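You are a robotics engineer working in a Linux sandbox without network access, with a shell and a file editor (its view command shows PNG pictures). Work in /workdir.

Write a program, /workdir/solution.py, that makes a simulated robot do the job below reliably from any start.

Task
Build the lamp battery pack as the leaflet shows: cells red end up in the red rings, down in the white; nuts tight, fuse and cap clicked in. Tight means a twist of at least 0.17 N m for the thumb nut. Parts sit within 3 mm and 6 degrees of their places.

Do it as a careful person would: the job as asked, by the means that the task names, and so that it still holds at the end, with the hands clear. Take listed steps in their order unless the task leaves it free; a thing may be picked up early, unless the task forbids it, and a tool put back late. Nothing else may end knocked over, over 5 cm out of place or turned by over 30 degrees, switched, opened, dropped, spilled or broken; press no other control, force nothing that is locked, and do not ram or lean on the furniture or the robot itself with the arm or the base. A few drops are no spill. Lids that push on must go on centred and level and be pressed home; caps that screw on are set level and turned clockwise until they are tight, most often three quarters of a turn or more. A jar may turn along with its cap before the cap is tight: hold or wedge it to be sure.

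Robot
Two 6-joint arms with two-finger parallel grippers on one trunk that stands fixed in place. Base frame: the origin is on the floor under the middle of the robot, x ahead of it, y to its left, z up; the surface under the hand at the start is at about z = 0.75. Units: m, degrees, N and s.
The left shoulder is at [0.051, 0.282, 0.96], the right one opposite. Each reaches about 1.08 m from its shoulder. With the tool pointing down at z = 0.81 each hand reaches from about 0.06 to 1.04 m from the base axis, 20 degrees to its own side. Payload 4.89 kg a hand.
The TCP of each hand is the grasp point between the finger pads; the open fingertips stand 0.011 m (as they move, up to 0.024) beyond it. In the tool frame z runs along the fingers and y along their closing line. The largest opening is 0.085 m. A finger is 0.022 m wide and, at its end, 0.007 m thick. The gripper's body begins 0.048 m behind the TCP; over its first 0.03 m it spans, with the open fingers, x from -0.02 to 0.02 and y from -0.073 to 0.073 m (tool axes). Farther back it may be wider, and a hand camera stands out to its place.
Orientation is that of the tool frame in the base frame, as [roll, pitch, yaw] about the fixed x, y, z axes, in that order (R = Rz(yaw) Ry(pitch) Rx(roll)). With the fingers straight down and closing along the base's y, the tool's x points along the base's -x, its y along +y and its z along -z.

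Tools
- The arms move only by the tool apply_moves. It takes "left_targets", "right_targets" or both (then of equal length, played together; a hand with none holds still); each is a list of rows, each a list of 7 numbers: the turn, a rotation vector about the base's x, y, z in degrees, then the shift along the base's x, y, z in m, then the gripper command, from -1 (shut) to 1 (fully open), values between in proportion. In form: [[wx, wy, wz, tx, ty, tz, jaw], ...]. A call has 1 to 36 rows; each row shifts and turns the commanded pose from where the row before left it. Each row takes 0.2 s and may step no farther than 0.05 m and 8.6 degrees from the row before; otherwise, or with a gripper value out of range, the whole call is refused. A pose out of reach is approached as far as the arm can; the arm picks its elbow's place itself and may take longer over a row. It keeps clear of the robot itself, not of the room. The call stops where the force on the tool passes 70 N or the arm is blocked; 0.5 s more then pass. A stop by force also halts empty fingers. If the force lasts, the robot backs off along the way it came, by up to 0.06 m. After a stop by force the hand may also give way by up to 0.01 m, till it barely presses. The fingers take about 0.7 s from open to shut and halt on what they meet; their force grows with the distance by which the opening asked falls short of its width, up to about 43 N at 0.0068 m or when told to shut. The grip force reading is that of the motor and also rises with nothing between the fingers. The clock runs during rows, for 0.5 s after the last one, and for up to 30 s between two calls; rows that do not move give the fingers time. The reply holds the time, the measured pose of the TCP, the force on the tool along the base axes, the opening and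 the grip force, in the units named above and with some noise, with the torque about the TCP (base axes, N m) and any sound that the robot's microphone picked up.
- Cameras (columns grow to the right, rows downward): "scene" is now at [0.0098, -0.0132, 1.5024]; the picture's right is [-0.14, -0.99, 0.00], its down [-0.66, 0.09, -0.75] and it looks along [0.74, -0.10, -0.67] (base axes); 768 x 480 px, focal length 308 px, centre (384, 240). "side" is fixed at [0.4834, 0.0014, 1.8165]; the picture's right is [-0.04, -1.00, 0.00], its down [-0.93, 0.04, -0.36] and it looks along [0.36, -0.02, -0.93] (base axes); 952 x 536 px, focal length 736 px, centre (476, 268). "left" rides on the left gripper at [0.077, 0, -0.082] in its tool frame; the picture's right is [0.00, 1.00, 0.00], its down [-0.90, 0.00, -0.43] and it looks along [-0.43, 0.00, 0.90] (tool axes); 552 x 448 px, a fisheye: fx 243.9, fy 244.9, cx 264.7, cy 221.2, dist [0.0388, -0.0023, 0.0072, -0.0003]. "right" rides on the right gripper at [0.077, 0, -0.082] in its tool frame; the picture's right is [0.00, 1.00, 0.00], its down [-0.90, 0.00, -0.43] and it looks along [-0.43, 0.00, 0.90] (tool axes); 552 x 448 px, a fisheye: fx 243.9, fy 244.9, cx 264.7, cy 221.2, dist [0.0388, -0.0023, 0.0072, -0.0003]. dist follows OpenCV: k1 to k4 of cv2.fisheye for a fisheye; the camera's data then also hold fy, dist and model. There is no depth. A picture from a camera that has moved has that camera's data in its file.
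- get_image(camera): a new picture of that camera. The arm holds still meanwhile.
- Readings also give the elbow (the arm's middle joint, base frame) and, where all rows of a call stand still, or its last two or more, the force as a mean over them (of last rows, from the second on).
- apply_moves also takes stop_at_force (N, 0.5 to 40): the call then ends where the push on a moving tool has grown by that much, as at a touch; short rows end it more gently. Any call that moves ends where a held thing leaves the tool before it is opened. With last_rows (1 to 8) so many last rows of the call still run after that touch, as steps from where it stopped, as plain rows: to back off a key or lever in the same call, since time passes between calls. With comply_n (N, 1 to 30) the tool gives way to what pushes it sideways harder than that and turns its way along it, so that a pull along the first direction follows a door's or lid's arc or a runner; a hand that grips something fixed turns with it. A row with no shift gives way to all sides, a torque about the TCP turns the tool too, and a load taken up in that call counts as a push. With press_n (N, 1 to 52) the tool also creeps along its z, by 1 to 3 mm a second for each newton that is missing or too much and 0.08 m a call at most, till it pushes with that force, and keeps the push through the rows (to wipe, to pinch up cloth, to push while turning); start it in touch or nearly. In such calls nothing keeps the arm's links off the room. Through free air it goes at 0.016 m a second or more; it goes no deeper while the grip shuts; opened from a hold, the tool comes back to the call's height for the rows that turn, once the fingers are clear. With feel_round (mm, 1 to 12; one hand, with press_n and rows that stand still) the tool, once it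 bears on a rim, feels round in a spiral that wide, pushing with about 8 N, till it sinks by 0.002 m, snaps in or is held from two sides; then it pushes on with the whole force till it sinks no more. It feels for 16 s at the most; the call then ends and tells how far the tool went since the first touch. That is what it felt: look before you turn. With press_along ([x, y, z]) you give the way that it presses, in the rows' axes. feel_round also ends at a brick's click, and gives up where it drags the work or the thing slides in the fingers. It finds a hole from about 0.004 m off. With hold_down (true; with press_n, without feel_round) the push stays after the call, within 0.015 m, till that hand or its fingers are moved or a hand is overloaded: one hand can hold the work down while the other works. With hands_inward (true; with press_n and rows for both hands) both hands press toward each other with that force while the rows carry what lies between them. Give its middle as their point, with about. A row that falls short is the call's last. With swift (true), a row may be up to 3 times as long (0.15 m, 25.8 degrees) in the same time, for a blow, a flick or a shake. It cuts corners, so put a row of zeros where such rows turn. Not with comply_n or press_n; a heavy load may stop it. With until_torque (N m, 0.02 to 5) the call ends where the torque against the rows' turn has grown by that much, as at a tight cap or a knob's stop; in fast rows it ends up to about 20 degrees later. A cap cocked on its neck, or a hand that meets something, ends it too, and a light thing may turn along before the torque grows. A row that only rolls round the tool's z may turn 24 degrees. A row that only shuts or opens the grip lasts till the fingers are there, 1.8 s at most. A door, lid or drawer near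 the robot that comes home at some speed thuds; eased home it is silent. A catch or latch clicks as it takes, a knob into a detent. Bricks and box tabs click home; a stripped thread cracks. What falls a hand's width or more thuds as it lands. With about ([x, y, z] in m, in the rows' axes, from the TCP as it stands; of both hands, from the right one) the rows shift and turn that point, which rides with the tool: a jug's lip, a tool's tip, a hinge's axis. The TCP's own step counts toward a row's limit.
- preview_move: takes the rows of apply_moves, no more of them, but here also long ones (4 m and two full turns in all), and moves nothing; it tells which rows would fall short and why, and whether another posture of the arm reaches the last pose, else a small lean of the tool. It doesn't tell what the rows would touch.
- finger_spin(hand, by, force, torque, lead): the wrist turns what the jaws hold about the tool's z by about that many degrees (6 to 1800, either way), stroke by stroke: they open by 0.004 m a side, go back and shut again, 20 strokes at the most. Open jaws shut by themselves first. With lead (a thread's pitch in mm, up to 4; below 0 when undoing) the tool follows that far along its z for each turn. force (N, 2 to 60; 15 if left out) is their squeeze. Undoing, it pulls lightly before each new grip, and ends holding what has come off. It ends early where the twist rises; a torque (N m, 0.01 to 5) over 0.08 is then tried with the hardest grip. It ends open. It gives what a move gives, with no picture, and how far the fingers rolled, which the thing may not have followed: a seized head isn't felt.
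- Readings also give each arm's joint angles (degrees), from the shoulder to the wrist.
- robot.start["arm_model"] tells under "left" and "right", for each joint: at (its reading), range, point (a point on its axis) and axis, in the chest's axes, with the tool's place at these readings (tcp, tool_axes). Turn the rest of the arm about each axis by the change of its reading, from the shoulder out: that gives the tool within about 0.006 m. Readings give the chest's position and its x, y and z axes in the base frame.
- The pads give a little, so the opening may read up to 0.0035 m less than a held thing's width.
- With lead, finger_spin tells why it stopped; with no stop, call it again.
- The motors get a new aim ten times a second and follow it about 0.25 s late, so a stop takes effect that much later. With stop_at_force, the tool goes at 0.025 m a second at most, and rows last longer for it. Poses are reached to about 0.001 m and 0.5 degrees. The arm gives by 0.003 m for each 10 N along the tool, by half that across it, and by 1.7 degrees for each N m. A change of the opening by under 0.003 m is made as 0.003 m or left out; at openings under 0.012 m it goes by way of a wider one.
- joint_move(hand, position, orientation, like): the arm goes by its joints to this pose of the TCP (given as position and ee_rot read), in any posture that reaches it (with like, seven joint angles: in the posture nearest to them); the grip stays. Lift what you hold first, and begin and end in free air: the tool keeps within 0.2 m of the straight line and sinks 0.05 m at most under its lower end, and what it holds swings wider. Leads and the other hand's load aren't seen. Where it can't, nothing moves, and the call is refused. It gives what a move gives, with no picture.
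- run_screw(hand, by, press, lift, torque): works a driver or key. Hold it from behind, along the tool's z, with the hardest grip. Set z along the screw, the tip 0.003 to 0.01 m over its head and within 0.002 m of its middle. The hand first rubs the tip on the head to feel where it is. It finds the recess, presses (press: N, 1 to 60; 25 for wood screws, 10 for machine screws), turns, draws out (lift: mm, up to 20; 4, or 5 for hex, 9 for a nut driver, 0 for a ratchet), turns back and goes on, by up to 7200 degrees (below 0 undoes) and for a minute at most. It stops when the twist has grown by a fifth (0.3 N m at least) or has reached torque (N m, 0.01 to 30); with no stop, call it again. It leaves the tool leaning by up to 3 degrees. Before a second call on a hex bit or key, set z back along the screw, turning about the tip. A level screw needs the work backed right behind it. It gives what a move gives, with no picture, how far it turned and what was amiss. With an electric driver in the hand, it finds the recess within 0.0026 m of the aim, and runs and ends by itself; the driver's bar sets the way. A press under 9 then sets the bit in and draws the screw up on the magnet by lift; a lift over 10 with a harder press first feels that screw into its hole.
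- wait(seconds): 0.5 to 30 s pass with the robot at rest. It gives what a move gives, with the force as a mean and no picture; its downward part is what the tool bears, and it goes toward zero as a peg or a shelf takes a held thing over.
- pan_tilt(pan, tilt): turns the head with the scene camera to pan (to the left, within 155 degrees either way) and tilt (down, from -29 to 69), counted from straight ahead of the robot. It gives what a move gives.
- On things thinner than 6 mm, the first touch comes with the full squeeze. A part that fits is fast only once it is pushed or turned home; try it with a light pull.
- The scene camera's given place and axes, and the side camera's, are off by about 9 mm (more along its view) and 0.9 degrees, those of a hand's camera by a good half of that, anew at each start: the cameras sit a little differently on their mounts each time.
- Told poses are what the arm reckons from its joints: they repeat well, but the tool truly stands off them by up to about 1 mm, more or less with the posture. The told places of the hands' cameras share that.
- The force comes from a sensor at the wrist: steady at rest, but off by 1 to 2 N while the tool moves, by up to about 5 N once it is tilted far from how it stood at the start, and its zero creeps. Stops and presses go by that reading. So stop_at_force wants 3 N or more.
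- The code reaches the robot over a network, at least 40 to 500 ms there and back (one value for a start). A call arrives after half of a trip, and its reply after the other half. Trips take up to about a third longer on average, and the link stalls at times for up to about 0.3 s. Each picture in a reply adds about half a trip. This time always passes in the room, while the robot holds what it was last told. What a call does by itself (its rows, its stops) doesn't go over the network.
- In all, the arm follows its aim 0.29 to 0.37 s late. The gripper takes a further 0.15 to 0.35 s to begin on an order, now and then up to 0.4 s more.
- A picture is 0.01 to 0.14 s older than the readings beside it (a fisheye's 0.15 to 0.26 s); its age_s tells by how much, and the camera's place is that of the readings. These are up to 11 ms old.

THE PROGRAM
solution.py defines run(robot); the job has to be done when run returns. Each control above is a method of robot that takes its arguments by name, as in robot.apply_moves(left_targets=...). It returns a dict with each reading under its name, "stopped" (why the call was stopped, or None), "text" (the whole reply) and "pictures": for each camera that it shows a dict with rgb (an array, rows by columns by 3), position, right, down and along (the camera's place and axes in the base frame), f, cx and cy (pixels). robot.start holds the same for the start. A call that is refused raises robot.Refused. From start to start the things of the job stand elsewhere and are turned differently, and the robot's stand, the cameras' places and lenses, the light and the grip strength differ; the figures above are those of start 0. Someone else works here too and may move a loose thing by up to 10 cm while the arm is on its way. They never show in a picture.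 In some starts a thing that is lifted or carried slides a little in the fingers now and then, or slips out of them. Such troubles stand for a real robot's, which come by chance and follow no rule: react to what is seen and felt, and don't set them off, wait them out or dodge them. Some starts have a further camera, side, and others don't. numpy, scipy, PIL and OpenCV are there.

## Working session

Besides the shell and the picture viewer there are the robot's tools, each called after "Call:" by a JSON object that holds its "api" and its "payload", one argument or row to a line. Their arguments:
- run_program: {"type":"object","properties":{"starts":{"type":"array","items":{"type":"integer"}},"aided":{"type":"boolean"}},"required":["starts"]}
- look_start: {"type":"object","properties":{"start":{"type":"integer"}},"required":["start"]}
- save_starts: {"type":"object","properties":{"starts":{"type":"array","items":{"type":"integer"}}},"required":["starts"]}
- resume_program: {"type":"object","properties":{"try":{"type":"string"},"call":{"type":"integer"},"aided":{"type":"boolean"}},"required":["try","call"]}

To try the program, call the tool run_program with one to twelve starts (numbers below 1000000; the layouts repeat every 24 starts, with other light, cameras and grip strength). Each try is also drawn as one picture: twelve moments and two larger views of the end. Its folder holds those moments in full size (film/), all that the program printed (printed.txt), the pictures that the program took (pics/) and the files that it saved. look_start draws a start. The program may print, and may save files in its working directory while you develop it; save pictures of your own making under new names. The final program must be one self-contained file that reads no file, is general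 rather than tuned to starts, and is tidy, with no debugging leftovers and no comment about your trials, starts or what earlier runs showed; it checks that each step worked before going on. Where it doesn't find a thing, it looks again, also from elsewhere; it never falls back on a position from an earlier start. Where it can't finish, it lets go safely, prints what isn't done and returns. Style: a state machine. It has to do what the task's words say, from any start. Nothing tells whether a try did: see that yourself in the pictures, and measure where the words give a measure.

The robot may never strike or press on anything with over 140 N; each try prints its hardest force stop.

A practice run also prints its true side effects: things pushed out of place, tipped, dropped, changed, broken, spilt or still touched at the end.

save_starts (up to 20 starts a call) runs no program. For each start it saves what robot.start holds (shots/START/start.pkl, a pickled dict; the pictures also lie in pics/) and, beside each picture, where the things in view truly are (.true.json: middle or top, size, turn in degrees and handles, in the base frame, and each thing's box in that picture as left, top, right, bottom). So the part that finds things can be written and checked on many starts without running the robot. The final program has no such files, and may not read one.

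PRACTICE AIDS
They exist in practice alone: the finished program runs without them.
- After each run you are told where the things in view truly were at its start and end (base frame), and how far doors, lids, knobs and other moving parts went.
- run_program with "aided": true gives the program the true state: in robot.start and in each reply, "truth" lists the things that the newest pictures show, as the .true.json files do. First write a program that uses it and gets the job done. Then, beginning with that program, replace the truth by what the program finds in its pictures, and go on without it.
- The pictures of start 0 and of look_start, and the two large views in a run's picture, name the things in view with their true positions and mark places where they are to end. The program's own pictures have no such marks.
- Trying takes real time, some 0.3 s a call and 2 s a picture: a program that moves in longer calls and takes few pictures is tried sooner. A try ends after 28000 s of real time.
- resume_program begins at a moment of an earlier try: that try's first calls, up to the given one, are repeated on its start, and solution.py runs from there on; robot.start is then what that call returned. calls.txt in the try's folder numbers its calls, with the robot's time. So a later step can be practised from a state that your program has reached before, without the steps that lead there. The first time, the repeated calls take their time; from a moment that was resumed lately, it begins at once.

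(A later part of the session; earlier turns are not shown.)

```bash
cd /workdir && cat > dev/plans.sh <<'EOF'
#!/bin/bash
# plans.sh run [from-call] [to-call]: plans, searches and setbacks
awk -v a=${2:-0} -v b=${3:-99999} '/^== /{c=$5; st=$2; if(st=="search"&&c>=a&&c<=b)print c, "search"} (/PLAN|SETBACK|missing \[.+\]|DRAG|EXP/)&&c>=a&&c<=b{print c, $0} (st=="approach"||st=="grasp")&&/ fit /&&c>=a&&c<=b&&ENVIRON["V"]{print "    ",$0}' runs/$1/dev.log | sed -e 's/  */ /g' -e 's/\[ /[/g' -e "s/'//g" -e 's/\.[0-9]\([] ]\)/\1/g' | cut -c1-170
EOF
chmod +x dev/plans.sh; for s in "12 300 570" "23 350 510" "38 380 470" "7 300 340" "11 340 400"; do set -- $s; echo "-- $1"; dev/plans.sh 015_start$1 $2 $3; done
```

```text
-- 12
307 PLAN cover right [85 -254 13. ] -> [-295 111 2. ] rest cost 1 tilts [0, 0] camera -150 hold [0. 0. 65]
313 search
323 PLAN fuse left [-182 354 -32] -> [-240. 111 -35. ] rest cost 10 tilts [0, 0] camera -150 hold [0. 22 0. ]
342 PLAN fuse right [-239 111 -35] -> [-240. 111 -35. ] rest cost 11 tilts [0, 0] camera -150 hold [0. 23 0. ]
363 PLAN fuse right [-240 110 -35] -> [-240. 111 -35. ] rest cost 11 tilts [0, 0] camera -150 hold [0. 23 0. ]
381 PLAN fuse right [-239 111 -35] -> [-240. 111 -35. ] rest cost 11 tilts [0, 0] camera -150 hold [0. 23 0. ]
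399 PLAN fuse right [-239 111 -35] -> [-240. 111 -35. ] rest cost 11 tilts [0, 0] camera -150 hold [0. 22 0. ]
417 PLAN fuse right [-240 111 -35. ] -> [-240. 111 -35. ] rest cost 11 tilts [0, 0] camera -150 hold [0. 22 0. ]
435 PLAN fuse right [-239 111 -35] -> [-240. 111 -35. ] rest cost 11 tilts [0, 0] camera -150 hold [0. 23 0. ]
453 PLAN fuse right [-239 111 -33] -> [-240. 111 -35. ] rest cost 11 tilts [1, 0] camera -150 hold [0. 22 0. ]
471 PLAN fuse right [-239 110 -35] -> [-240. 111 -35. ] rest cost 11 tilts [0, 0] camera -150 hold [0. 23 0. ]
489 PLAN fuse right [-240 110 -34] -> [-240. 111 -35. ] rest cost 11 tilts [0, 0] camera -150 hold [0. 22 0. ]
507 PLAN fuse right [-240 110 -35] -> [-240. 111 -35. ] rest cost 11 tilts [0, 0] camera -150 hold [0. 23 0. ]
524 PLAN fuse right [-239 111. -35] -> [-240. 111 -35. ] rest cost 11 tilts [0, 0] camera -150 hold [0. 22 0. ]
542 PLAN fuse right [-239 111 -35] -> [-240. 111 -35. ] rest cost 11 tilts [0, 0] camera -150 hold [0. 23 0. ]
546 PLAN fuse right [-241 110 -33] -> [0 -80 7] seat cost 8 tilts [42, 45] camera 90 hold [0. 23. 16]
550 PLAN fuse right [-240 110 -35. ] -> [0 -80 7] seat cost 8 tilts [45, 45] camera 90 hold [0. 23. 16]
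-- 23
356 PLAN fuse left [-182 383 -32] -> [-240. 156. -35.] rest cost 11 tilts [7, 8] camera 180 hold [0 23 -4. ]
364 !! SETBACK the fuse is not between the fingers
368 search
379 PLAN fuse right [-215 445 -34] -> [-0 -80 6] seat cost 7 tilts [52, 38] camera -90 hold [-0. -21 18. ]
385 search
397 PLAN fuse right [-215 445 -34] -> [-0 -80 6] seat cost 7 tilts [52, 38] camera -90 hold [-0. -21. 17]
403 search
415 PLAN fuse right [-215 445 -34] -> [-0 -80 6] seat cost 7 tilts [52, 38] camera -90 hold [-0. -21 18. ]
421 search
433 PLAN fuse right [-215 445 -34] -> [-0 -80 6] seat cost 7 tilts [52, 38] camera -90 hold [-0. -21. 17]
439 search
451 PLAN fuse right [-215 445 -34] -> [-0 -80 6] seat cost 7 tilts [52, 38] camera -90 hold [-0. -21. 17]
457 search
469 PLAN fuse right [-215 445 -34] -> [-0 -80 6] seat cost 7 tilts [52, 38] camera -90 hold [-0. -21 18. ]
475 search
487 PLAN fuse right [-215 445 -34] -> [-0 -80 6] seat cost 7 tilts [52, 38] camera -90 hold [-0. -21 18. ]
493 PLAN fuse right [-220. 442 -34] -> [-0 -80 6] seat cost 6 tilts [56, 30] camera -90 hold [-0. -19 18]
-- 38
380 PLAN fuse right [-147 133 -23] -> [-240. 8 -35. ] rest cost 9 tilts [0, 0] camera -90 hold [-0. -23 0. ]
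393 !! SETBACK the fuse has left the right hand
396 search
407 PLAN thumb nut left [-137. -82 -20] -> [-240. 8 -31] rest cost 2 tilts [0, 0] camera 150 hold [0. 0. -21]
411 search
423 PLAN thumb nut right [-73 -88 -19] -> [-240. 8 -31] rest cost 2 tilts [0, 0] camera -150 hold [0. 0. -21]
439 PLAN fuse right [-74 -91 -6] -> [-240. -111 -35. ] rest cost 16 tilts [37, 53] camera 150 hold [-15 21 -4. ]
443 search
454 PLAN fuse right [-233 -28 -33] -> [0 -80 7] seat cost 5 tilts [60, 30] camera -90 hold [-0. -18 17]
-- 7
304 PLAN fuse left [-69 272 -22] -> [-240. 9 -35. ] rest cost 10 tilts [0, 0] camera 180 hold [0. -22 -4. ]
323 PLAN fuse right [-240 9 -36] -> [0 -79 7] seat cost 8 tilts [60, 30] camera -90 hold [-0. -21 19]
-- 11
344 PLAN thumb nut right [-28 -323 -20] -> [0 59 77] seat cost 2 tilts [0, 0] camera -165 hold [0. 0. 19]
376 PLAN thumb nut right [-112 -423 -28] -> [-0 -59 78. ] seat cost 3 tilts [60, 30] camera 180 hold [-13. 0. 16]
387 !! SETBACK the thumb nut has left the right hand
390 search
```

```bash
cd /workdir && wc -l src/*.py && cat src/10_geometry.py src/20_kit.py
```

```text
  198 src/10_geometry.py
  151 src/20_kit.py
   95 src/30_arm.py
  125 src/40_camera.py
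  194 src/45_vision.py
  145 src/47_find.py
  221 src/50_hand.py
  183 src/60_plan.py
  499 src/70_job.py
 1811 total
"""Builds the lamp battery pack with two arms and their hand cameras.

The hand cameras are calibrated on the holder's rings and every loose part is found
in their pictures. A state machine then takes the parts in the leaflet's order: it
plans a transfer (straight to the seat, or by way of a resting place where the part
is stood up or passed to the other hand), picks, checks the grip, places and verifies.
Lengths are in metres, angles in degrees, forces in newtons.
"""
import functools
import itertools
import math
from dataclasses import dataclass

import cv2
import numpy as np
from scipy import ndimage
from scipy.optimize import least_squares
from scipy.spatial.transform import Rotation

# --------------------------------------------------------------------------- geometry

MM = 0.001
EX, EY, EZ = np.eye(3)
inverse = np.linalg.inv


def cross(a, b):
    return np.array([a[1] * b[2] - a[2] * b[1], a[2] * b[0] - a[0] * b[2], a[0] * b[1] - a[1] * b[0]])


def unit(v):
    v = np.asarray(v, float)
    return v / (np.linalg.norm(v, axis=-1, keepdims=True) + 1e-12)


def turn(axis, degrees):
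    return cv2.Rodrigues(np.asarray(axis, float) * math.radians(degrees))[0]


def pose(position=(0, 0, 0), rotation=None):
    T = np.identity(4)
    T[:3, 3] = position
    if rotation is not None:
        T[:3, :3] = rotation
    return T


def transform(T, points):
    return np.asarray(points, float) @ T[:3, :3].T + T[:3, 3]


def shifted(T, offset):
    return pose(T[:3, 3] + offset, T[:3, :3])


def angle_between(a, b):
    return math.degrees(math.acos(np.clip(unit(a) @ unit(b), -1, 1)))


def heading(v):
    return math.degrees(math.atan2(v[1], v[0]))


def level(degrees):
    """The level unit vector with this heading."""
    return turn(EZ, degrees) @ EX


def swing(a, b):
    """The shortest rotation that takes the unit vector a to the unit vector b; they must not be opposite."""
    skew = np.outer(b, a) - np.outer(a, b)
    return np.identity(3) + skew + skew @ skew / (1 + a @ b)


def rotation_vector(R):
    return np.degrees(Rotation.from_matrix(R).as_rotvec())


def mismatch(A, B):
    """The distance and the angle between two poses."""
    return np.linalg.norm(A[:3, 3] - B[:3, 3]), np.linalg.norm(rotation_vector(A[:3, :3] @ B[:3, :3].T))


@dataclass
class Solid:
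    """A box or an upright cylinder in its own frame T, in one colour."""
    T: np.ndarray
    half: np.ndarray
    round: bool = False
    paint: str = ""

    def bounds(self):
        reach = np.abs(self.T[:3, :3]) @ self.half
        return np.array([self.T[:3, 3] - reach, self.T[:3, 3] + reach])

    def moved(self, T):
        return Solid(T @ self.T, self.half, self.round, self.paint)

    def turned(self, axis, degrees):
        return self.moved(pose(rotation=turn(axis, degrees)))

    def grown(self, by):
        return Solid(self.T, np.maximum(self.half + by, 1e-6), self.round, self.paint)

    def distance(self, points):
        """Signed distance of points from the surface."""
        x, y, z = np.abs(self.T[:3, :3].T @ (points - self.T[:3, 3]).T)
        gaps = [np.hypot(x, y) - self.half[0]] if self.round else [x - self.half[0], y - self.half[1]]
        gaps = np.array(gaps + [z - self.half[2]])
        return np.sqrt((np.maximum(gaps, 0) ** 2).sum(0)) + np.minimum(gaps.max(0), 0)

    def hit(self, origin, rays):
        """How far unit rays from one origin go before they enter; infinite for a miss."""
        o = (origin - self.T[:3, 3]) @ self.T[:3, :3]
        d = self.T[:3, :3].T @ rays.T + 1e-12
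        middle, spread = -o[:, None] / d, self.half[:, None] / np.abs(d)
        if self.round:
            square = d[0] ** 2 + d[1] ** 2
            middle[:2] = -(o[:2] @ d[:2]) / square
            spread[:2] = np.sqrt(np.maximum(middle[0] ** 2 - (o[:2] @ o[:2] - self.half[0] ** 2) / square, 0))
        near, far = (middle - spread).max(0), (middle + spread).min(0)
        return np.where((near < far) & (near > 0), near, np.inf)

    def skin(self, spacing):
        """Points spread over the surface."""
        ticks = [np.linspace(-h, h, int(math.ceil(2 * h / spacing)) + 1) for h in self.half]
        if self.round:
            count = max(8, int(2 * math.pi * self.half[0] / spacing))
            rim = [level(a) * self.half[0] for a in np.arange(count) * 360 / count]
            points = np.array([p + z * EZ for z in ticks[2] for p in rim])
        else:
            points = np.array(list(itertools.product(*ticks)))
            points = points[(np.abs(points) >= self.half - 1e-9).any(1)]
        return transform(self.T, points)

    def outline(self, eye, spacing):
        """Points on the edges, and on a cylinder's limbs as seen from the eye, with their directions."""
        ticks = [np.arange(-n, n + 1) * h / (n + 0.7) for h, n in zip(self.half, (self.half // spacing).astype(int))]
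        ends = (self.half[2], -self.half[2]) if self.half[2] > 0.1 * MM else (self.half[2],)
        lines = []
        if self.round:
            angles = np.linspace(0, 2 * math.pi, max(12, int(2 * math.pi * self.half[0] / spacing)), endpoint=False)
            out = np.stack([np.cos(angles), np.sin(angles), 0 * angles], 1)
            lines += [(out * self.half[0] + z * EZ, np.cross(EZ, out)) for z in ends]
            seen_from = transform(inverse(self.T), eye)
            aside = math.degrees(math.acos(min(1, self.half[0] / (math.hypot(*seen_from[:2]) + 1e-9))))
            corners = [level(heading(seen_from) + a) * self.half[0] for a in (aside, -aside)]
        else:
            corners = [self.half * (a, b, 0) for a in (1, -1) for b in (1, -1)]
            for z, sign, (k, along) in itertools.product(ends, (1, -1), ((0, EX), (1, EY))):
                lines.append((np.outer(ticks[k], along) + sign * self.half * (EX + EY - along) + z * EZ, along))
        if len(ends) == 2:
            lines += [(np.outer(ticks[2], EZ) + corner, EZ) for corner in corners]
        points = np.concatenate([p for p, _ in lines])
        tangents = np.concatenate([np.broadcast_to(t, p.shape) for p, t in lines])
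        return transform(self.T, points), tangents @ self.T[:3, :3].T


def box(x, y, z, paint=""):
    """A box from its three spans in millimetres; a single number is a centred size."""
    spans = np.array([(-s / 2, s / 2) if np.isscalar(s) else sorted(s) for s in (x, y, z)]) * MM
    return Solid(pose(spans.mean(1)), (spans[:, 1] - spans[:, 0]) / 2, False, paint)


def rod(diameter, z, paint="", at=(0, 0)):
    """An upright cylinder, in millimetres."""
    solid = box(diameter, diameter, z, paint).moved(pose((at[0] * MM, at[1] * MM, 0)))
    solid.round = True
    return solid


def clearance(points, solids, least=0.05):
    """The least distance from any of the points to any of the solids, up to a limit."""
    bounds = np.array([solid.bounds for solid in solids])
    gaps = np.maximum(bounds[:, 0] - points.max(0), points.min(0) - bounds[:, 1]).max(1)
    for k in np.argsort(gaps):
        if gaps[k] >= max(least, 0):
            break
        least = min(least, solids[k].distance(points).min())
    return least


def cast(solids, origin, rays):
    """For each unit ray the distance to the first solid it meets, and that solid's index (-1 for none)."""
    shape, rays = rays.shape[:-1], rays.reshape(-1, 3)
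    depth, index = np.full(len(rays), np.inf), np.full(len(rays), -1)
    ways = np.array([solid.T[:3, 3] for solid in solids]) - origin
    passing = (ways ** 2).sum(1) - np.array([solid.half @ solid.half for solid in solids])
    close = ways @ rays.T > np.where(passing > 0, np.sqrt(np.abs(passing)), -np.inf)[:, None]
    for k in np.flatnonzero(close.any(1)):
        near = np.flatnonzero(close[k])
        hit = solids[k].hit(origin, rays[near])
        first = hit < depth[near]
        depth[near[first]], index[near[first]] = hit[first], k
    return depth.reshape(shape), index.reshape(shape)


# --------------------------------------------------------------------------- the kit
# The jig's frame lies in the middle of the holder's top face: x across the holder,
# y along it towards the circuit board's slot, z up. Shapes are given in millimetres.

TABLE_HEIGHT = 0.75
TABLE_LEVEL, BOARD_LEVEL = -38 * MM, -26 * MM
RINGS = [(x, y, "red" if y in (36, -12) else "white") for x in (21, -21) for y in (36, 12, -12, -36)]
STUDS = (60, -60)

FIXTURES = [
    box((-430, 400), 1220, (-80, -38)),                         # table
    box(330, 820, (-38, -26)),                                  # board
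    box((440, 600), 3000, (-700, 1500)),                        # wall
    box(104, 116, (-26, -18)), box(52, 212, (-26, -18)),        # holder's rails
    box((-2, 92), (168, 352), (-26, -8)),                       # cell tray
    box((-121, -59), (192, 208), (-26, -10)),                   # circuit board's stand
    box((-104.5, -75.5), (281.5, 298.5), (-26, -12)),           # fuse's stand
    box((-103.5, -76.5), (346.5, 373.5), (-26, -10)),           # cap's stand
    box((-115, -65), (-280, -160), (-26, -16)),                 # contact plate's stand
    *(rod(5, (-26, -16), at=(x, -325)) for x in (-70, -120))]   # nut pegs

UPRIGHT, INVERTED, LYING, SIDEWAYS = np.eye(3), turn(EX, 180), turn(EX, 90), turn(EY, 90)
HALF_TURNS, ALL_TURNS = ([turn(EZ, yaw) for yaw in range(0, 360, step)] for step in (180, 15))


@dataclass(eq=False)
class Kind:
    """A sort of part. It is known by its first solid; z is up as it is fitted."""
    name: str
    solids: list
    count: int = 1
    symmetry: list = ()     # the rotations that leave it as it is
    handles: list = ()      # the solids by which it is pinched, across their own y
    rests: tuple = ()       # the attitudes in which it may be put down
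    attitudes: tuple = (UPRIGHT, LYING)     # those in which it may be found, either way up

    def __post_init__(self):
        self.main, self.topples = self.solids[0], len(self.attitudes) > 1
        self.handles = self.handles or [self.main]
        self.radius = max(np.linalg.norm(np.abs(s.T[:3, 3]) + s.half) for s in self.solids)
        self.spacing = np.clip(self.radius / 15, 1.5 * MM, 4 * MM)
        self.skin = np.concatenate([s.skin(max(6 * MM, self.radius / 10)) for s in self.solids])


HOLDER = Kind("holder", [
    box(76.4, 184, (-14, 0)), box(82, 190, (-26, -14)),
    *(rod(24.2, (0, 0.02), paint, (x, y)) for x, y, paint in RINGS),
    *(rod(19.2, (0, 0.04), "black", (x, y)) for x, y, _ in RINGS),
    box(49, (78.8, 81.2), (0, 0.04), "black"), box(15, (-81.6, -78.4), (0, 0.04), "black"),
    *(rod(6, (0, 79), at=(0, y)) for y in STUDS)])
LEAFLET = Kind("leaflet", [
    box((0, 0.2), 420, (5, 302), "white").turned(EY, 30),
    box((0.2, 20), 420, (5, 302)).turned(EY, 30)])
CELL = Kind("cell", [
    rod(18, (-32, 20.2), "teal"), rod(18, (20.2, 31.2), "red"),
    rod(7.4, (31.2, 32.5), "steel"), rod(14.6, (-32.5, -32), "steel")],
    count=8, symmetry=ALL_TURNS, handles=[rod(18, (-32, 31))], rests=(UPRIGHT, INVERTED, LYING))
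CIRCUIT = Kind("circuit board", [box(48, 1.6, 56, "green")], symmetry=HALF_TURNS)
FUSE = Kind("fuse", [
    box(19, 6, 15, "gold"), *(box(x, 2.4, (-15.5, -7.5), "steel") for x in ((2, 7), (-7, -2)))],
    symmetry=HALF_TURNS, rests=(LYING,), attitudes=(UPRIGHT, LYING, SIDEWAYS),
    handles=[box(6, 19, 15).turned(EZ, 90), box(14, (-15.5, 7.5), 2.4).turned(EX, 90)])
PLATE = Kind("contact plate", [
    box(14, 28, (0, 12), "knob"), box(66, 138, (-3, 0), "white"), *(rod(7.4, (0, 0.02), "black", (0, y)) for y in STUDS)],
    symmetry=HALF_TURNS, rests=(UPRIGHT,), attitudes=(UPRIGHT,), handles=[box(28, 14, (0, 12)).turned(EZ, 90)])
COVER = Kind("cover", [
    box(82, 190, 80, "orange"), rod(25, (40, 56), "black"), *(rod(7, (40, 40.02), "black", (0, y)) for y in STUDS)],
    symmetry=HALF_TURNS, rests=(UPRIGHT,), attitudes=(UPRIGHT,), handles=[rod(25, (40, 56)).turned(EZ, yaw) for yaw in range(0, 180, 15)])
NUT = Kind("thumb nut", [rod(23.5, 12.4, "gold"), rod(20, 13, "gold"), rod(7.6, 13.04, "black")],
           count=2, symmetry=ALL_TURNS + [R @ INVERTED for R in ALL_TURNS], rests=(UPRIGHT, LYING),
           handles=[rod(23.5, 12.4), box(14, 13, 14).turned(EX, 90)])
CAP = Kind("socket cap", [rod(22, (-3.6, 2.8), "red"), rod(19, 8, "red"), rod(11, (-14, -4), "red")],
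           symmetry=ALL_TURNS, rests=(INVERTED, turn(EX, 60)))
KINDS = (COVER, PLATE, CELL, CIRCUIT, CAP, FUSE, NUT)
SNAPPING = (FUSE, CAP)
TALLEST = 82 * MM   # the level that no loose part and no stud rises above


@dataclass(eq=False)
class Part:
    kind: Kind
    T: np.ndarray

    @property
    def position(self):
        return self.T[:3, 3]

    @property
    def axis(self):
        return self.T[:3, 2]

    def solids(self):
        return [s.moved(self.T) for s in self.kind.solids]

    def skin(self):
        return transform(self.T, self.kind.skin)

    def equivalents(self):
        """All the poses that put the part where it is."""
        T = self.T
        if self.kind.main.round:
            across = unit(cross(EZ, self.axis) if abs(self.axis[2]) < 0.99 else cross(self.axis, EX))
            T = pose(self.position, np.stack([cross(across, self.axis), across, self.axis], 1))
        return [T @ pose(rotation=R) for R in self.kind.symmetry]

    def nearest(self, T):
        """Of all the poses that put the part where it is, the one that is turned least from T."""
        return max(self.equivalents(), key=lambda S: np.trace(S[:3, :3].T @ T[:3, :3]))

    def levelled(self):
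        """The nearest pose in which the part stands or lies flat."""
        R = self.T[:3, :3]
        ups = [EZ, -EZ] + ([unit(R[2] * (1, 1, 0))] if self.kind.main.round else [EX, -EX, EY, -EY])
        return pose(self.position, swing(R @ max(ups, key=lambda up: R[2] @ up), EZ) @ R)

    @property
    def lean(self):
        return mismatch(self.T, self.levelled())[1]


class Seat:
    """A part's place on the holder or on the cover, given in millimetres."""

    def __init__(self, kind, place, lead, rim, rise, engaged=3, short=0, base=HOLDER, attitude=UPRIGHT):
        self.kind, self.base, self.home = kind, base, pose(np.array(place) * MM, attitude)
        self.lead = lead * MM       # how far above home the part meets its hole
        self.rim = rim * MM         # the level that the fingertips have to stay above
        self.rise = rise * MM       # how far above home the part is clear of its neighbours
        self.engaged = engaged * MM     # how near home it has to come to count as being in
        self.short = short * MM     # how far above home it is let go, to sink or be screwed down
        self.part = None
        self.fast = kind not in (*SNAPPING, NUT)

    @property
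    def done(self):
        return self.part is not None and self.fast


def leaflet_steps():
    """The seats, step by step as the leaflet has them."""
    cells = [[Seat(CELL, (x, y, 12.5), 20, 0, 70, engaged=14, attitude=attitude) for x, y, paint in RINGS if paint == colour]
             for colour, attitude in (("red", UPRIGHT), ("white", INVERTED))]
    return [*cells,
            [Seat(CIRCUIT, (0, 80, 8), 20, 0, 38, engaged=13, short=4)],
            [Seat(FUSE, (0, -80, 7.5), 8, -3, 25, engaged=7)],
            [Seat(PLATE, (0, 0, 48), 34, 45, 50)],
            [Seat(COVER, (0, 0, 26), 16, 0, 105)],
            [Seat(NUT, (0, y, 72.5), 13, 66, 42, engaged=9, short=6) for y in STUDS],
            [Seat(CAP, (0, 0, 60), 10, 82, 32, engaged=6, base=COVER)]]
```

```bash
cd /workdir && cat src/70_job.py
```

```text
# --------------------------------------------------------------------------- the job

# Viewpoints for the left hand, mirrored for the right: x, y of the point looked at; yaw, tilt, distance.
FIRST_LOOKS = [(0.68, 0.1), (0.74, -0.05), (0.62, 0.25)]
HOLDER_TOUR = [(0, 0, 0, 0, 0.16), (0, 0, 50, 0, 0.12), (0, 0, 110, 0, 0.12), (0, 0, 90, -30, 0.14),
               (0, 0, -45, 25, 0.14), (0, 0, -80, 0, 0.12), (0, 0, -150, 0, 0.12)]
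TABLE_TOUR = [(-0.17, 0.1, -40, 0, 0.2), (-0.17, 0.34, 30, 0, 0.2), (0, 0.4, 80, 5, 0.2), (0.04, 0.36, -70, 0, 0.2),
              (0.17, 0.3, 10, 30, 0.2), (0.06, 0.22, 0, 10, 0.2), (0.2, 0.12, -20, 35, 0.2)]
UNKNOWN_THINGS = box((-430, 170), 1220, (TABLE_LEVEL / MM, TALLEST / MM))
ANY_LEAFLET = box(20, 1220, (0, 302)).moved(pose((0.185, 0, TABLE_LEVEL), turn(EY, 30)))
# Spots at which a hole is tried, in millimetres: along the pads and across them.
PECKS = [(0, 0), (1, 0), (-1, 0), (0, 0.8), (0, -0.8), (2, 0), (-2, 0), (0, 0), (1.2, 1), (-1.2, -1), (1.2, -1), (-1.2, 1)]
NUT_TORQUE, NUT_PITCH = 0.3, 1.0
MOST_SETBACKS, MOST_ROUNDS, MOST_SEARCHES = 10, 30, 3   # for each part


class Job:
    """The state machine. Each state is a method that returns the next state."""

    def __init__(self, robot):
        self.link = Link(robot)
        self.hands = [Hand(self.link, side) for side in SIDES]
        self.uncalibrated = list(self.hands)
        self.steps = leaflet_steps()
        self.seats = [seat for step in self.steps for seat in step]
        self.holder = Part(HOLDER, pose())
        self.backdrop = [ANY_LEAFLET]
        self.loose, self.views = [], []
        self.hand = self.hands[0]   # the hand at work
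        self.transfer = None
        self.seat = None            # the seat that is worked on; None on the way to a resting place
        self.last_seen = None       # where a missing part was last known to be
        self.inspected = False
        self.setbacks = self.rounds = self.searches = self.progress = 0

    def run(self):
        state = self.calibrate
        while state:
            try:
                state = state()
            except Setback as setback:
                print(f"Setback in {state.__name__}: {setback}")
                self.setbacks += 1
                state = self.recover if self.setbacks <= MOST_SETBACKS else self.finish

    # ---- what is known

    @property
    def pack(self):
        return [self.holder] + [seat.part for seat in self.seats if seat.part]

    @property
    def missing(self):
        known = [part.kind for part in self.loose + self.pack]
        return [kind for kind in KINDS for _ in range(kind.count - known.count(kind))]

    def obstacles(self, *but):
        parts = [part for part in self.pack + self.loose if part not in but]
        return FIXTURES + self.backdrop + [solid for part in parts for solid in part.solids()]

    def planner(self, *ignored):
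        return Planner(self.hands, lambda part: self.obstacles(part, *ignored), min(1.5, 0.5 * self.setbacks), self.setbacks)

    def in_seat(self, seat, height=0.0):
        """A part as it would stand in a seat, or some way above it."""
        base = next(part for part in self.pack if part.kind is seat.base)
        return Part(seat.kind, shifted(base.T @ seat.home, height * base.axis))

    def goal_pose(self, height):
        """The tool's pose that holds the load at some height above its seat or its resting place."""
        goal = self.transfer.goal
        goal = self.in_seat(self.seat, height).nearest(goal) if self.seat else shifted(goal, height * EZ)
        return goal @ inverse(self.hand.grip)

    @property
    def height(self):
        """How far the load is above its seat or its resting place."""
        return self.hand.T[2, 3] - self.goal_pose(0)[2, 3]

    def lose(self, part):
        self.loose = [other for other in self.loose if other is not part]
        for seat in self.seats:
            seat.part = None if seat.part is part else seat.part
        self.last_seen = part.position

    def cross_check(self, views):
        """Strikes out the loose parts that these pictures show to be gone."""
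        for part in self.loose:
            others = self.obstacles(part)
            near = [v for v in views if np.linalg.norm(v.eye - part.position) < 0.3 and v.sees(part.skin(), others).mean() > 0.5]
            if len(near) > 1 and max(evidence(part, [view], others)[1] for view in near) < 0.15:
                self.lose(part)

    def locate_pack(self, view):
        """Measures the pack, which has some play in its rails; under the cover the studs show where the holder is."""
        moving = self.pack
        for anchor in [part for part in self.pack if part.kind is COVER] + [self.holder]:
            seen = Part(anchor.kind, anchor.T)
            fit(seen, [view], self.obstacles(anchor), (1.2, 1.2, 0.4), (0.05, 0.05, 0.8), (4, 2))
            change = seen.T @ inverse(anchor.T)
            for part in moving:
                part.T = change @ part.T
            moving = [part for part in moving if part.kind not in (COVER, CAP)]

    def locate_load(self, view):
        """Measures how the held part lies in the fingers."""
        hand, part = self.hand, self.hand.load
        expected = Part(part.kind, hand.T @ hand.settled)
        part.T = track(expected, view, self.obstacles(part), hand.T[:3, 1])
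        hand.grip = inverse(hand.T) @ part.T
        if mismatch(part.T, expected.T)[0] > 1.5 * MM:
            hand.settled = hand.grip

    # ---- moves that several states share

    def park(self, hand):
        T = inverse(hand.jig) @ pose((0.4, 0.5 * hand.sign, 1.08), tool_rotation(0))
        if mismatch(hand.T, T)[0] > 0.03:
            hand.travel(T, self.obstacles())

    def take_turn(self, hand):
        """Makes a hand the one at work, and takes the other out of its way."""
        self.hand = hand
        for other in self.hands:
            if other is not hand:
                self.park(other)

    def tour(self, hand, stops):
        """Pictures from some viewpoints, of which those out of reach are left out."""
        self.take_turn(hand)
        views = []
        for x, y, yaw, tilt, distance in stops:
            point = np.array([x, y * hand.sign, BOARD_LEVEL if x or y else 0])
            T = hand.viewpoint(point, yaw * hand.sign, tilt, distance, self.obstacles() + [UNKNOWN_THINGS])
            if T is not None:
                if hand.T[2, 3] < 0.11:
                    hand.travel(shifted(hand.T, (0.13 - hand.T[2, 3]) * (EZ + 0.3 * hand.homeward(hand.T[:3, 3]))), self.obstacles())
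                hand.travel(T, self.obstacles() + [UNKNOWN_THINGS], FULL_OPENING)
                views.append(hand.look())
        return views

    def align(self, height):
        """Measures the load and the pack in one picture, and brings the load over its seat."""
        hand, seat = self.hand, self.seat
        view = hand.look()
        self.locate_load(view)
        self.locate_pack(view)
        if hand.room(self.goal_pose(seat.engaged - MM), hand.opening, self.obstacles(hand.load)) < -2 * MM:
            raise Setback(f"the {seat.kind.name} can't be fitted as it now lies in the fingers")
        hand.home_in(self.goal_pose(height))

    def feel(self, spread):
        """Lowers a wide part over the studs, feeling round where they meet it; tells whether it is home."""
        hand, radius = self.hand, round(2 * spread)
        hand.lower(self.goal_pose(-3 * MM), 1.5 * MM)
        touched = hand.T
        if self.height > self.seat.engaged:
            hand.push_down(10, feel_round=radius)
            hand.check_load()
        return self.height < self.seat.engaged and np.linalg.norm((hand.T - touched)[:2, 3]) < (radius + 2) * MM

    def peck(self, spread):
        """Lowers a small part at one spot after another until it goes into its hole; tells whether it is in."""
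        hand, seat, rim = self.hand, self.seat, None
        for along, across in PECKS:
            offset = turn(EZ, heading(hand.T[:3, 1])) @ (across, along, 0) * spread * MM
            if rim is not None:
                hand.go([shifted(hand.T, 3 * MM * EZ), shifted(self.goal_pose(self.height + 3 * MM), offset)])
            deep = shifted(self.goal_pose(seat.short - 3 * MM), offset)
            hand.lower(deep, 1.5 * MM)
            rim = max(rim or 0, self.height)
            if seat.kind in SNAPPING and self.height < max(seat.engaged, rim - 1.6 * MM):
                hand.press_home()
                hand.check_load()
                return self.link.clicked or self.height < seat.engaged / 2
            if self.height < seat.engaged:
                if self.height > seat.short + 3 * MM:   # it rubs on its way in
                    hand.lower(deep, 1.5 * MM)
                return True
        return False

    def come_above(self, tool_sets, width):
        """Brings a hand above one of the tool poses, from the earliest set that a hand can reach, and returns that pose."""
        for tools, hand in itertools.product(tool_sets, sorted(self.hands, key=lambda hand: hand is not self.hand)):
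            k = stance(hand, tools, width, self.obstacles(self.seat.part), 0.03)[1]
            if k is not None:
                self.take_turn(hand)
                hand.travel(shifted(tools[k], 0.03 * EZ), self.obstacles(), opening_for(width))
                before = self.in_seat(self.seat).position
                self.locate_pack(hand.look())
                return shifted(tools[k], self.in_seat(self.seat).position - before)
        raise Setback(f"no hand reaches the {self.seat.kind.name}")

    # ---- the states

    def calibrate(self):
        """Finds the holder with a hand's camera, calibrates the camera on it and looks over that side of the table."""
        hand = self.uncalibrated[0]
        self.take_turn(hand)
        for x, y in FIRST_LOOKS:
            T = inverse(hand.jig) @ pose((x, y * hand.sign, 0.98), tool_rotation(0, 10))
            hand.travel(T, self.obstacles() + [UNKNOWN_THINGS], FULL_OPENING)
            if find_holder(hand.look()):
                break
        else:
            raise Setback("the holder is not in sight")
        views = self.tour(hand, [(x, y, yaw + 12 * self.setbacks, *rest) for x, y, yaw, *rest in HOLDER_TOUR])
        if not calibrate(hand, views):
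            raise Setback(f"the {hand.side} camera's pictures of the holder disagree")
        self.views += views + self.tour(hand, TABLE_TOUR)
        self.uncalibrated.remove(hand)
        return self.calibrate if self.uncalibrated else self.survey

    def survey(self):
        """Finds the leaflet and all the loose parts in pictures of the whole table."""
        views, self.views, self.loose = self.views, [], []
        if self.backdrop[0] is ANY_LEAFLET and (leaflet := find_leaflet(views, FIXTURES + self.holder.solids())):
            self.backdrop = leaflet.solids()
        self.loose = discover(self.missing, views, self.obstacles())
        return self.choose

    def search(self):
        """Looks for missing parts: first about the place where one was last seen, then everywhere."""
        if self.last_seen is None:
            self.searches += 1
            shift, self.views = 0.04 * (self.searches - 2), []
            for hand in self.hands:
                stops = [(x + shift, y + shift, yaw + 20 * self.searches, *rest) for x, y, yaw, *rest in TABLE_TOUR]
                self.views += self.tour(hand, HOLDER_TOUR[::3] + stops)
            return self.survey
        spot, self.last_seen = self.last_seen, None
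        hand = min(self.hands, key=lambda hand: np.linalg.norm(hand.shoulder - spot))
        outward, tilt = heading(-hand.homeward(spot)) * hand.sign, 30 * ramp(spot[0], -0.05, 0.2)
        views = self.tour(hand, [(spot[0], spot[1] * hand.sign + 1e-6, outward + yaw, tilt + more, 0.19)
                                 for yaw, more in ((-100, -tilt), (-45, 10), (0, 0), (45, 10), (100, -tilt))])
        self.cross_check(views)
        self.last_seen = None
        region = np.clip([spot - (0.16, 0.16, 1), spot + (0.16, 0.16, 1)], *WHOLE_TABLE)
        self.loose += discover(self.missing, views, self.obstacles(), region)
        return self.choose

    def choose(self):
        """Decides what comes next in the leaflet's first unfinished step."""
        done = sum(seat.done for seat in self.seats)
        if done > self.progress:
            self.progress, self.setbacks, self.rounds = done, 0, 0
        self.rounds += 1
        seats = next(filter(None, ([seat for seat in step if not seat.done] for step in self.steps)), None)
        if seats is None or self.rounds > MOST_ROUNDS:
            return self.finish
        if not self.missing:
            self.searches = 0
        elif self.searches < MOST_SEARCHES:
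            return self.search
        kind = seats[0].kind
        if kind is PLATE and not self.inspected:
            return self.inspect
        parts = sorted((part for part in self.loose if part.kind is kind), key=lambda part: np.linalg.norm(part.position))
        for self.seat in seats:
            if self.seat.part:
                return self.tighten if kind is NUT else self.press
            for part in parts:   # one that was in doubt may have been found in its seat after all
                distance, angle = mismatch(part.T, self.in_seat(self.seat).nearest(part.T))
                if distance < min(self.seat.engaged, 8 * MM) and angle < 12:
                    self.loose.remove(part)
                    self.seat.part = part
                    return self.choose
        if not parts:
            print(f"No {kind.name} was found.")
            return self.finish
        homes = [self.in_seat(seat, seat.short) for seat in seats]
        self.transfer = self.plan(parts, Site([T for home in homes for T in home.equivalents()], seats[0].rim, seats[0].rise - seats[0].short))
        self.seat = next((seat for seat, home in zip(seats, homes) if mismatch(home.T, self.transfer.goal)[0] < MM), None)
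        self.transfer.part.T = self.transfer.start
        return self.approach

    def plan(self, parts, goal):
        """A transfer that brings one of the parts to the goal, or nearer to it, or clears the way for that."""
        planner = self.planner()
        for upset in range(3):   # the parts that need the least turning over come first
            batch = [part for part in parts if round(1 - part.axis @ goal.poses[0][:3, 2]) == upset]
            for way, part in itertools.product((planner.direct, planner.roundabout), batch):
                if transfer := way(part, goal):
                    return transfer
        for part in parts:
            def nearness(other):
                return clearance(np.array([part.position, goal.poses[0][:3, 3]]), other.solids(), 1) - other.kind.radius

            for other in sorted((other for other in self.loose if other is not part), key=nearness)[:3]:
                without = self.planner(other)
                if (without.direct(part, goal) or without.roundabout(part, goal)) and (transfer := planner.aside(other)):
                    return transfer
        raise Setback(f"no way to fit a {parts[0].kind.name}")

    def approach(self):
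        """Measures the part from two sides, ending right above it."""
        transfer = self.transfer
        hand, part, solids = transfer.hand, transfer.part, self.obstacles()
        self.take_turn(hand)
        hover = shifted(part.T @ transfer.hold, HOVER * EZ)
        rolled = (shifted(hover, up * EZ) @ pose(rotation=turn(EZ, sign * roll))
                  for roll in (85, 60, 40) for up in (0.01, 0.03) for sign in (1, -1))
        views = []
        for T in [*itertools.islice((T for T in rolled if hand.room(T, transfer.opening, solids) > 0.012), 1), hover]:
            hand.travel(T, solids, transfer.opening)
            views.append(hand.look())
        self.cross_check(views)
        others = self.obstacles(part)
        if refit(part, views, others, 3) < 0.4 or fit(Part(part.kind, part.T), views[-1:], others, 1, 1) < 0.25:
            self.lose(part)
        distance, angle = mismatch(part.T, transfer.start)
        if self.missing and self.searches < MOST_SEARCHES or part not in self.loose or distance > 4 * MM or angle > 6:
            return self.choose   # things are not where they were
        self.views = views
        return self.grasp

    def grasp(self):
        """Lowers the fingers round the part, looks once more, shuts them and lifts it clear."""
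        transfer, hand, part = self.transfer, self.hand, self.transfer.part
        hand.home_in(shifted(part.T @ transfer.hold, HOVER * EZ))
        left = hand.lower(part.T @ transfer.hold)
        if left > 3 * MM:
            self.lose(part)
            raise Setback(f"the fingers met something on their way down to the {part.kind.name}")
        view = hand.look()
        if fit(Part(part.kind, part.T), [view], self.obstacles(part), 1, 1) < 0.25:
            self.lose(part)
            raise Setback(f"the {part.kind.name} is not between the fingers")
        fit(part, self.views + [view], self.obstacles(part), 1, (0.3, 0.3, 1) if part.lean < 2 else 2, (3, 2))
        target = part.T @ transfer.hold
        hand.home_in(shifted(target, max(0, hand.T[2, 3] - target[2, 3]) * EZ) if left > MM else target)
        if np.ptp(part.skin()[:, 2]) < 8 * MM:   # a flat thing is taken with the fingertips on the ground
            hand.lower(shifted(target, -2.5 * MM * EZ), MM, 3)

        hand.set_opening(0)
        if abs(hand.opening - transfer.width) > min(2.5 * MM, 0.7 * transfer.width):
            hand.set_opening(transfer.opening)
            self.lose(part)
            raise Setback(f"the fingers missed the {part.kind.name}")
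        hand.load, hand.pinched = part, hand.opening
        hand.grip = hand.settled = squared(inverse(hand.T) @ part.T, transfer.hold)
        hand.rise(0.035)
        return self.carry

    def carry(self):
        """Takes the load to a place above its goal."""
        self.locate_load(self.hand.look())
        self.hand.travel(self.goal_pose(self.seat.rise if self.seat else 0.02), self.obstacles(self.hand.load))
        return self.insert if self.seat else self.set_down

    def set_down(self):
        """Lowers the load onto its resting place until the table bears it."""
        self.locate_load(self.hand.look())
        self.hand.home_in(self.goal_pose(10 * MM))
        self.hand.lower(self.goal_pose(-5 * MM), 1.2 * MM, 3.5)
        return self.release

    def insert(self):
        """Brings the load into its seat, and presses a snapping part home."""
        hand, seat = self.hand, self.seat
        self.link.sounds = ""
        enter = self.feel if seat.kind in (PLATE, COVER) else self.peck
        for spread in (1, 1.5, 2):
            self.align(seat.rise)
            if hand.lower(self.goal_pose(seat.lead + 6 * MM)) < 2 * MM:
                self.align(seat.lead + 4 * MM)
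                if enter(spread):
                    return self.release
            hand.rise(seat.rise - self.height)
        raise Setback(f"the {seat.kind.name} does not go into its seat")

    def release(self):
        """Opens the fingers and draws them off upwards."""
        hand, part, seat = self.hand, self.hand.load, self.seat
        hand.load = None
        hand.set_opening(self.transfer.opening)
        if seat:
            self.loose.remove(part)
            self.inspected = False
            seat.part, seat.fast = part, self.link.clicked if part.kind in SNAPPING else part.kind is not NUT
        hand.rise(0.03)
        return self.verify if seat else self.choose

    def verify(self):
        """Checks in a picture that the part is in its seat."""
        seat, part, view = self.seat, self.seat.part, self.hand.look()
        self.locate_pack(view)
        leeway = 0 if seat.fast else seat.engaged / 2
        part.T = expected = self.in_seat(seat, leeway).nearest(part.T)
        met = fit(part, [view], self.obstacles(part), (1, 1, 1 + leeway / MM), 1.5)
        if met < 0.25 or mismatch(part.T, expected)[0] > 2.5 * MM + leeway:
            self.lose(part)
            raise Setback(f"the {part.kind.name} is not seen in its seat")
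        part.T = expected
        return self.choose

    def inspect(self):
        """Looks over the parts in the holder from three sides, before the contact plate hides them."""
        views = self.tour(self.hand, HOLDER_TOUR[::3])
        self.locate_pack(views[0])
        self.inspected = True
        for part in self.pack[1:]:
            if fit(Part(part.kind, part.T), views, self.obstacles(part), 1, 1, (3, 2)) < 0.45:
                self.lose(part)
        return self.choose

    def press(self):
        """Presses the fuse or the cap with shut fingertips until it clicks."""
        seat = self.seat
        top = self.in_seat(seat).position + seat.kind.skin[:, 2].max() * EZ
        T = self.come_above(([pose(top + aside * R[:, 0] - fingertip_reach(0) * R[:, 2], R)
                              for R in (tool_rotation(yaw, tilt) for yaw in range(0, 360, 30))]
                             for tilt in (0, 8, 16) for aside in (0, 6 * MM, -6 * MM)), 0.0)
        self.link.sounds = ""
        self.hand.home_in(shifted(T, 0.015 * EZ))
        self.hand.lower(shifted(T, -3 * MM * EZ), 2 * MM)
        self.hand.press_home()
        seat.fast = self.link.clicked or abs(self.hand.T[2, 3] - T[2, 3]) < 2 * MM
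        self.hand.rise(0.035)
        return self.verify

    def tighten(self):
        """Spins a nut down its stud until it is tight. That may ease the other nut, which is then tried again."""
        seat, width = self.seat, 2 * NUT.main.half[0]
        tcp = self.in_seat(seat).position + (fingertip_reach(width) - 2 * MM) * EZ
        T = self.come_above([[pose(tcp, tool_rotation(yaw)) for yaw in range(0, 360, 30)]], width)
        hand, rolled = self.hand, 0.0
        hand.home_in(shifted(T, 0.025 * EZ))
        if hand.lower(T) < 3 * MM:
            for _ in range(6):
                reply = self.link.call("finger_spin", hand=hand.side, by=1800, torque=NUT_TORQUE, lead=NUT_PITCH)
                rolled += float(reply.get("fingers rolled", 400))
                hand.asked = opening_for(width)
                if reply["stopped"]:
                    seat.fast = "torque asked for" in reply["stopped"]
                    break
                hand.home_in(shifted(hand.T, (T - hand.T)[2, 3] * EZ))
        hand.set_opening(opening_for(width))
        hand.rise(0.03)
        if not seat.fast:
            self.lose(seat.part)
            raise Setback("the thumb nut does not get tight")
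        for other in self.seats:
            if other.kind is NUT and other is not seat and rolled > 360:
                other.fast = False
        return self.verify

    def recover(self):
        """Takes stock after a setback: a part that has fallen is looked for, one that is still held is put down."""
        hand = self.hand
        if self.uncalibrated:
            return self.calibrate
        if hand.load is not None:
            hand.follow([], rest=3)
            if not hand.emptied:
                return self.stow
            self.lose(hand.load)
            hand.load = None
        if hand.room(hand.T, hand.opening, self.obstacles()) < 5 * MM or hand.T[2, 3] < 0.04:
            hand.rise(0.04)
        return self.choose

    def stow(self):
        """Carries a load that can't be fitted as it is held to a resting place, or back to where it was taken."""
        transfer, hand, part, planner = self.transfer, self.hand, self.hand.load, self.planner()
        hand.rise(0.03)
        transfer.goal, self.seat = transfer.start, None
        for rest in planner.resting_places(part):
            poses = [T for T in planner.widened(part, rest).poses if angle_between((T @ inverse(hand.grip))[:3, 2], -EZ) < STEEPEST_TILT]
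            k = stance(hand, [shifted(T, 2 * MM * EZ) @ inverse(hand.grip) for T in poses], transfer.width, self.obstacles(part))[1]
            if k is not None:
                transfer.goal = poses[k]
                break
        return self.carry

    def finish(self):
        """Lets go of what is still held, takes the hands clear and reports."""
        for hand in sorted(self.hands, key=lambda hand: hand is not self.hand):
            try:
                if hand.load is not None:
                    hand.load = None
                    hand.lower(shifted(hand.T, (TABLE_LEVEL - hand.T[2, 3]) * EZ))
                    hand.set_opening(opening_for(hand.pinched))
                    hand.rise(0.05)
                self.park(hand)
            except Setback as setback:
                print(f"The {hand.side} hand stays where it is: {setback}")
        undone = [seat.kind.name for seat in self.seats if not seat.done]
        print("Not done: " + ", ".join(undone) if undone else "The pack is complete.")


def squared(grip, hold):
    """A part's pose in the tool's frame once the shutting pads have centred and squared its handle."""
    grip = pose(grip[:3, 3], swing(grip[:3, :3] @ hold[:3, 1], EY) @ grip[:3, :3])
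    return shifted(grip, -transform(grip, hold[:3, 3])[1] * EY)


def run(robot):
    Job(robot).run()
```

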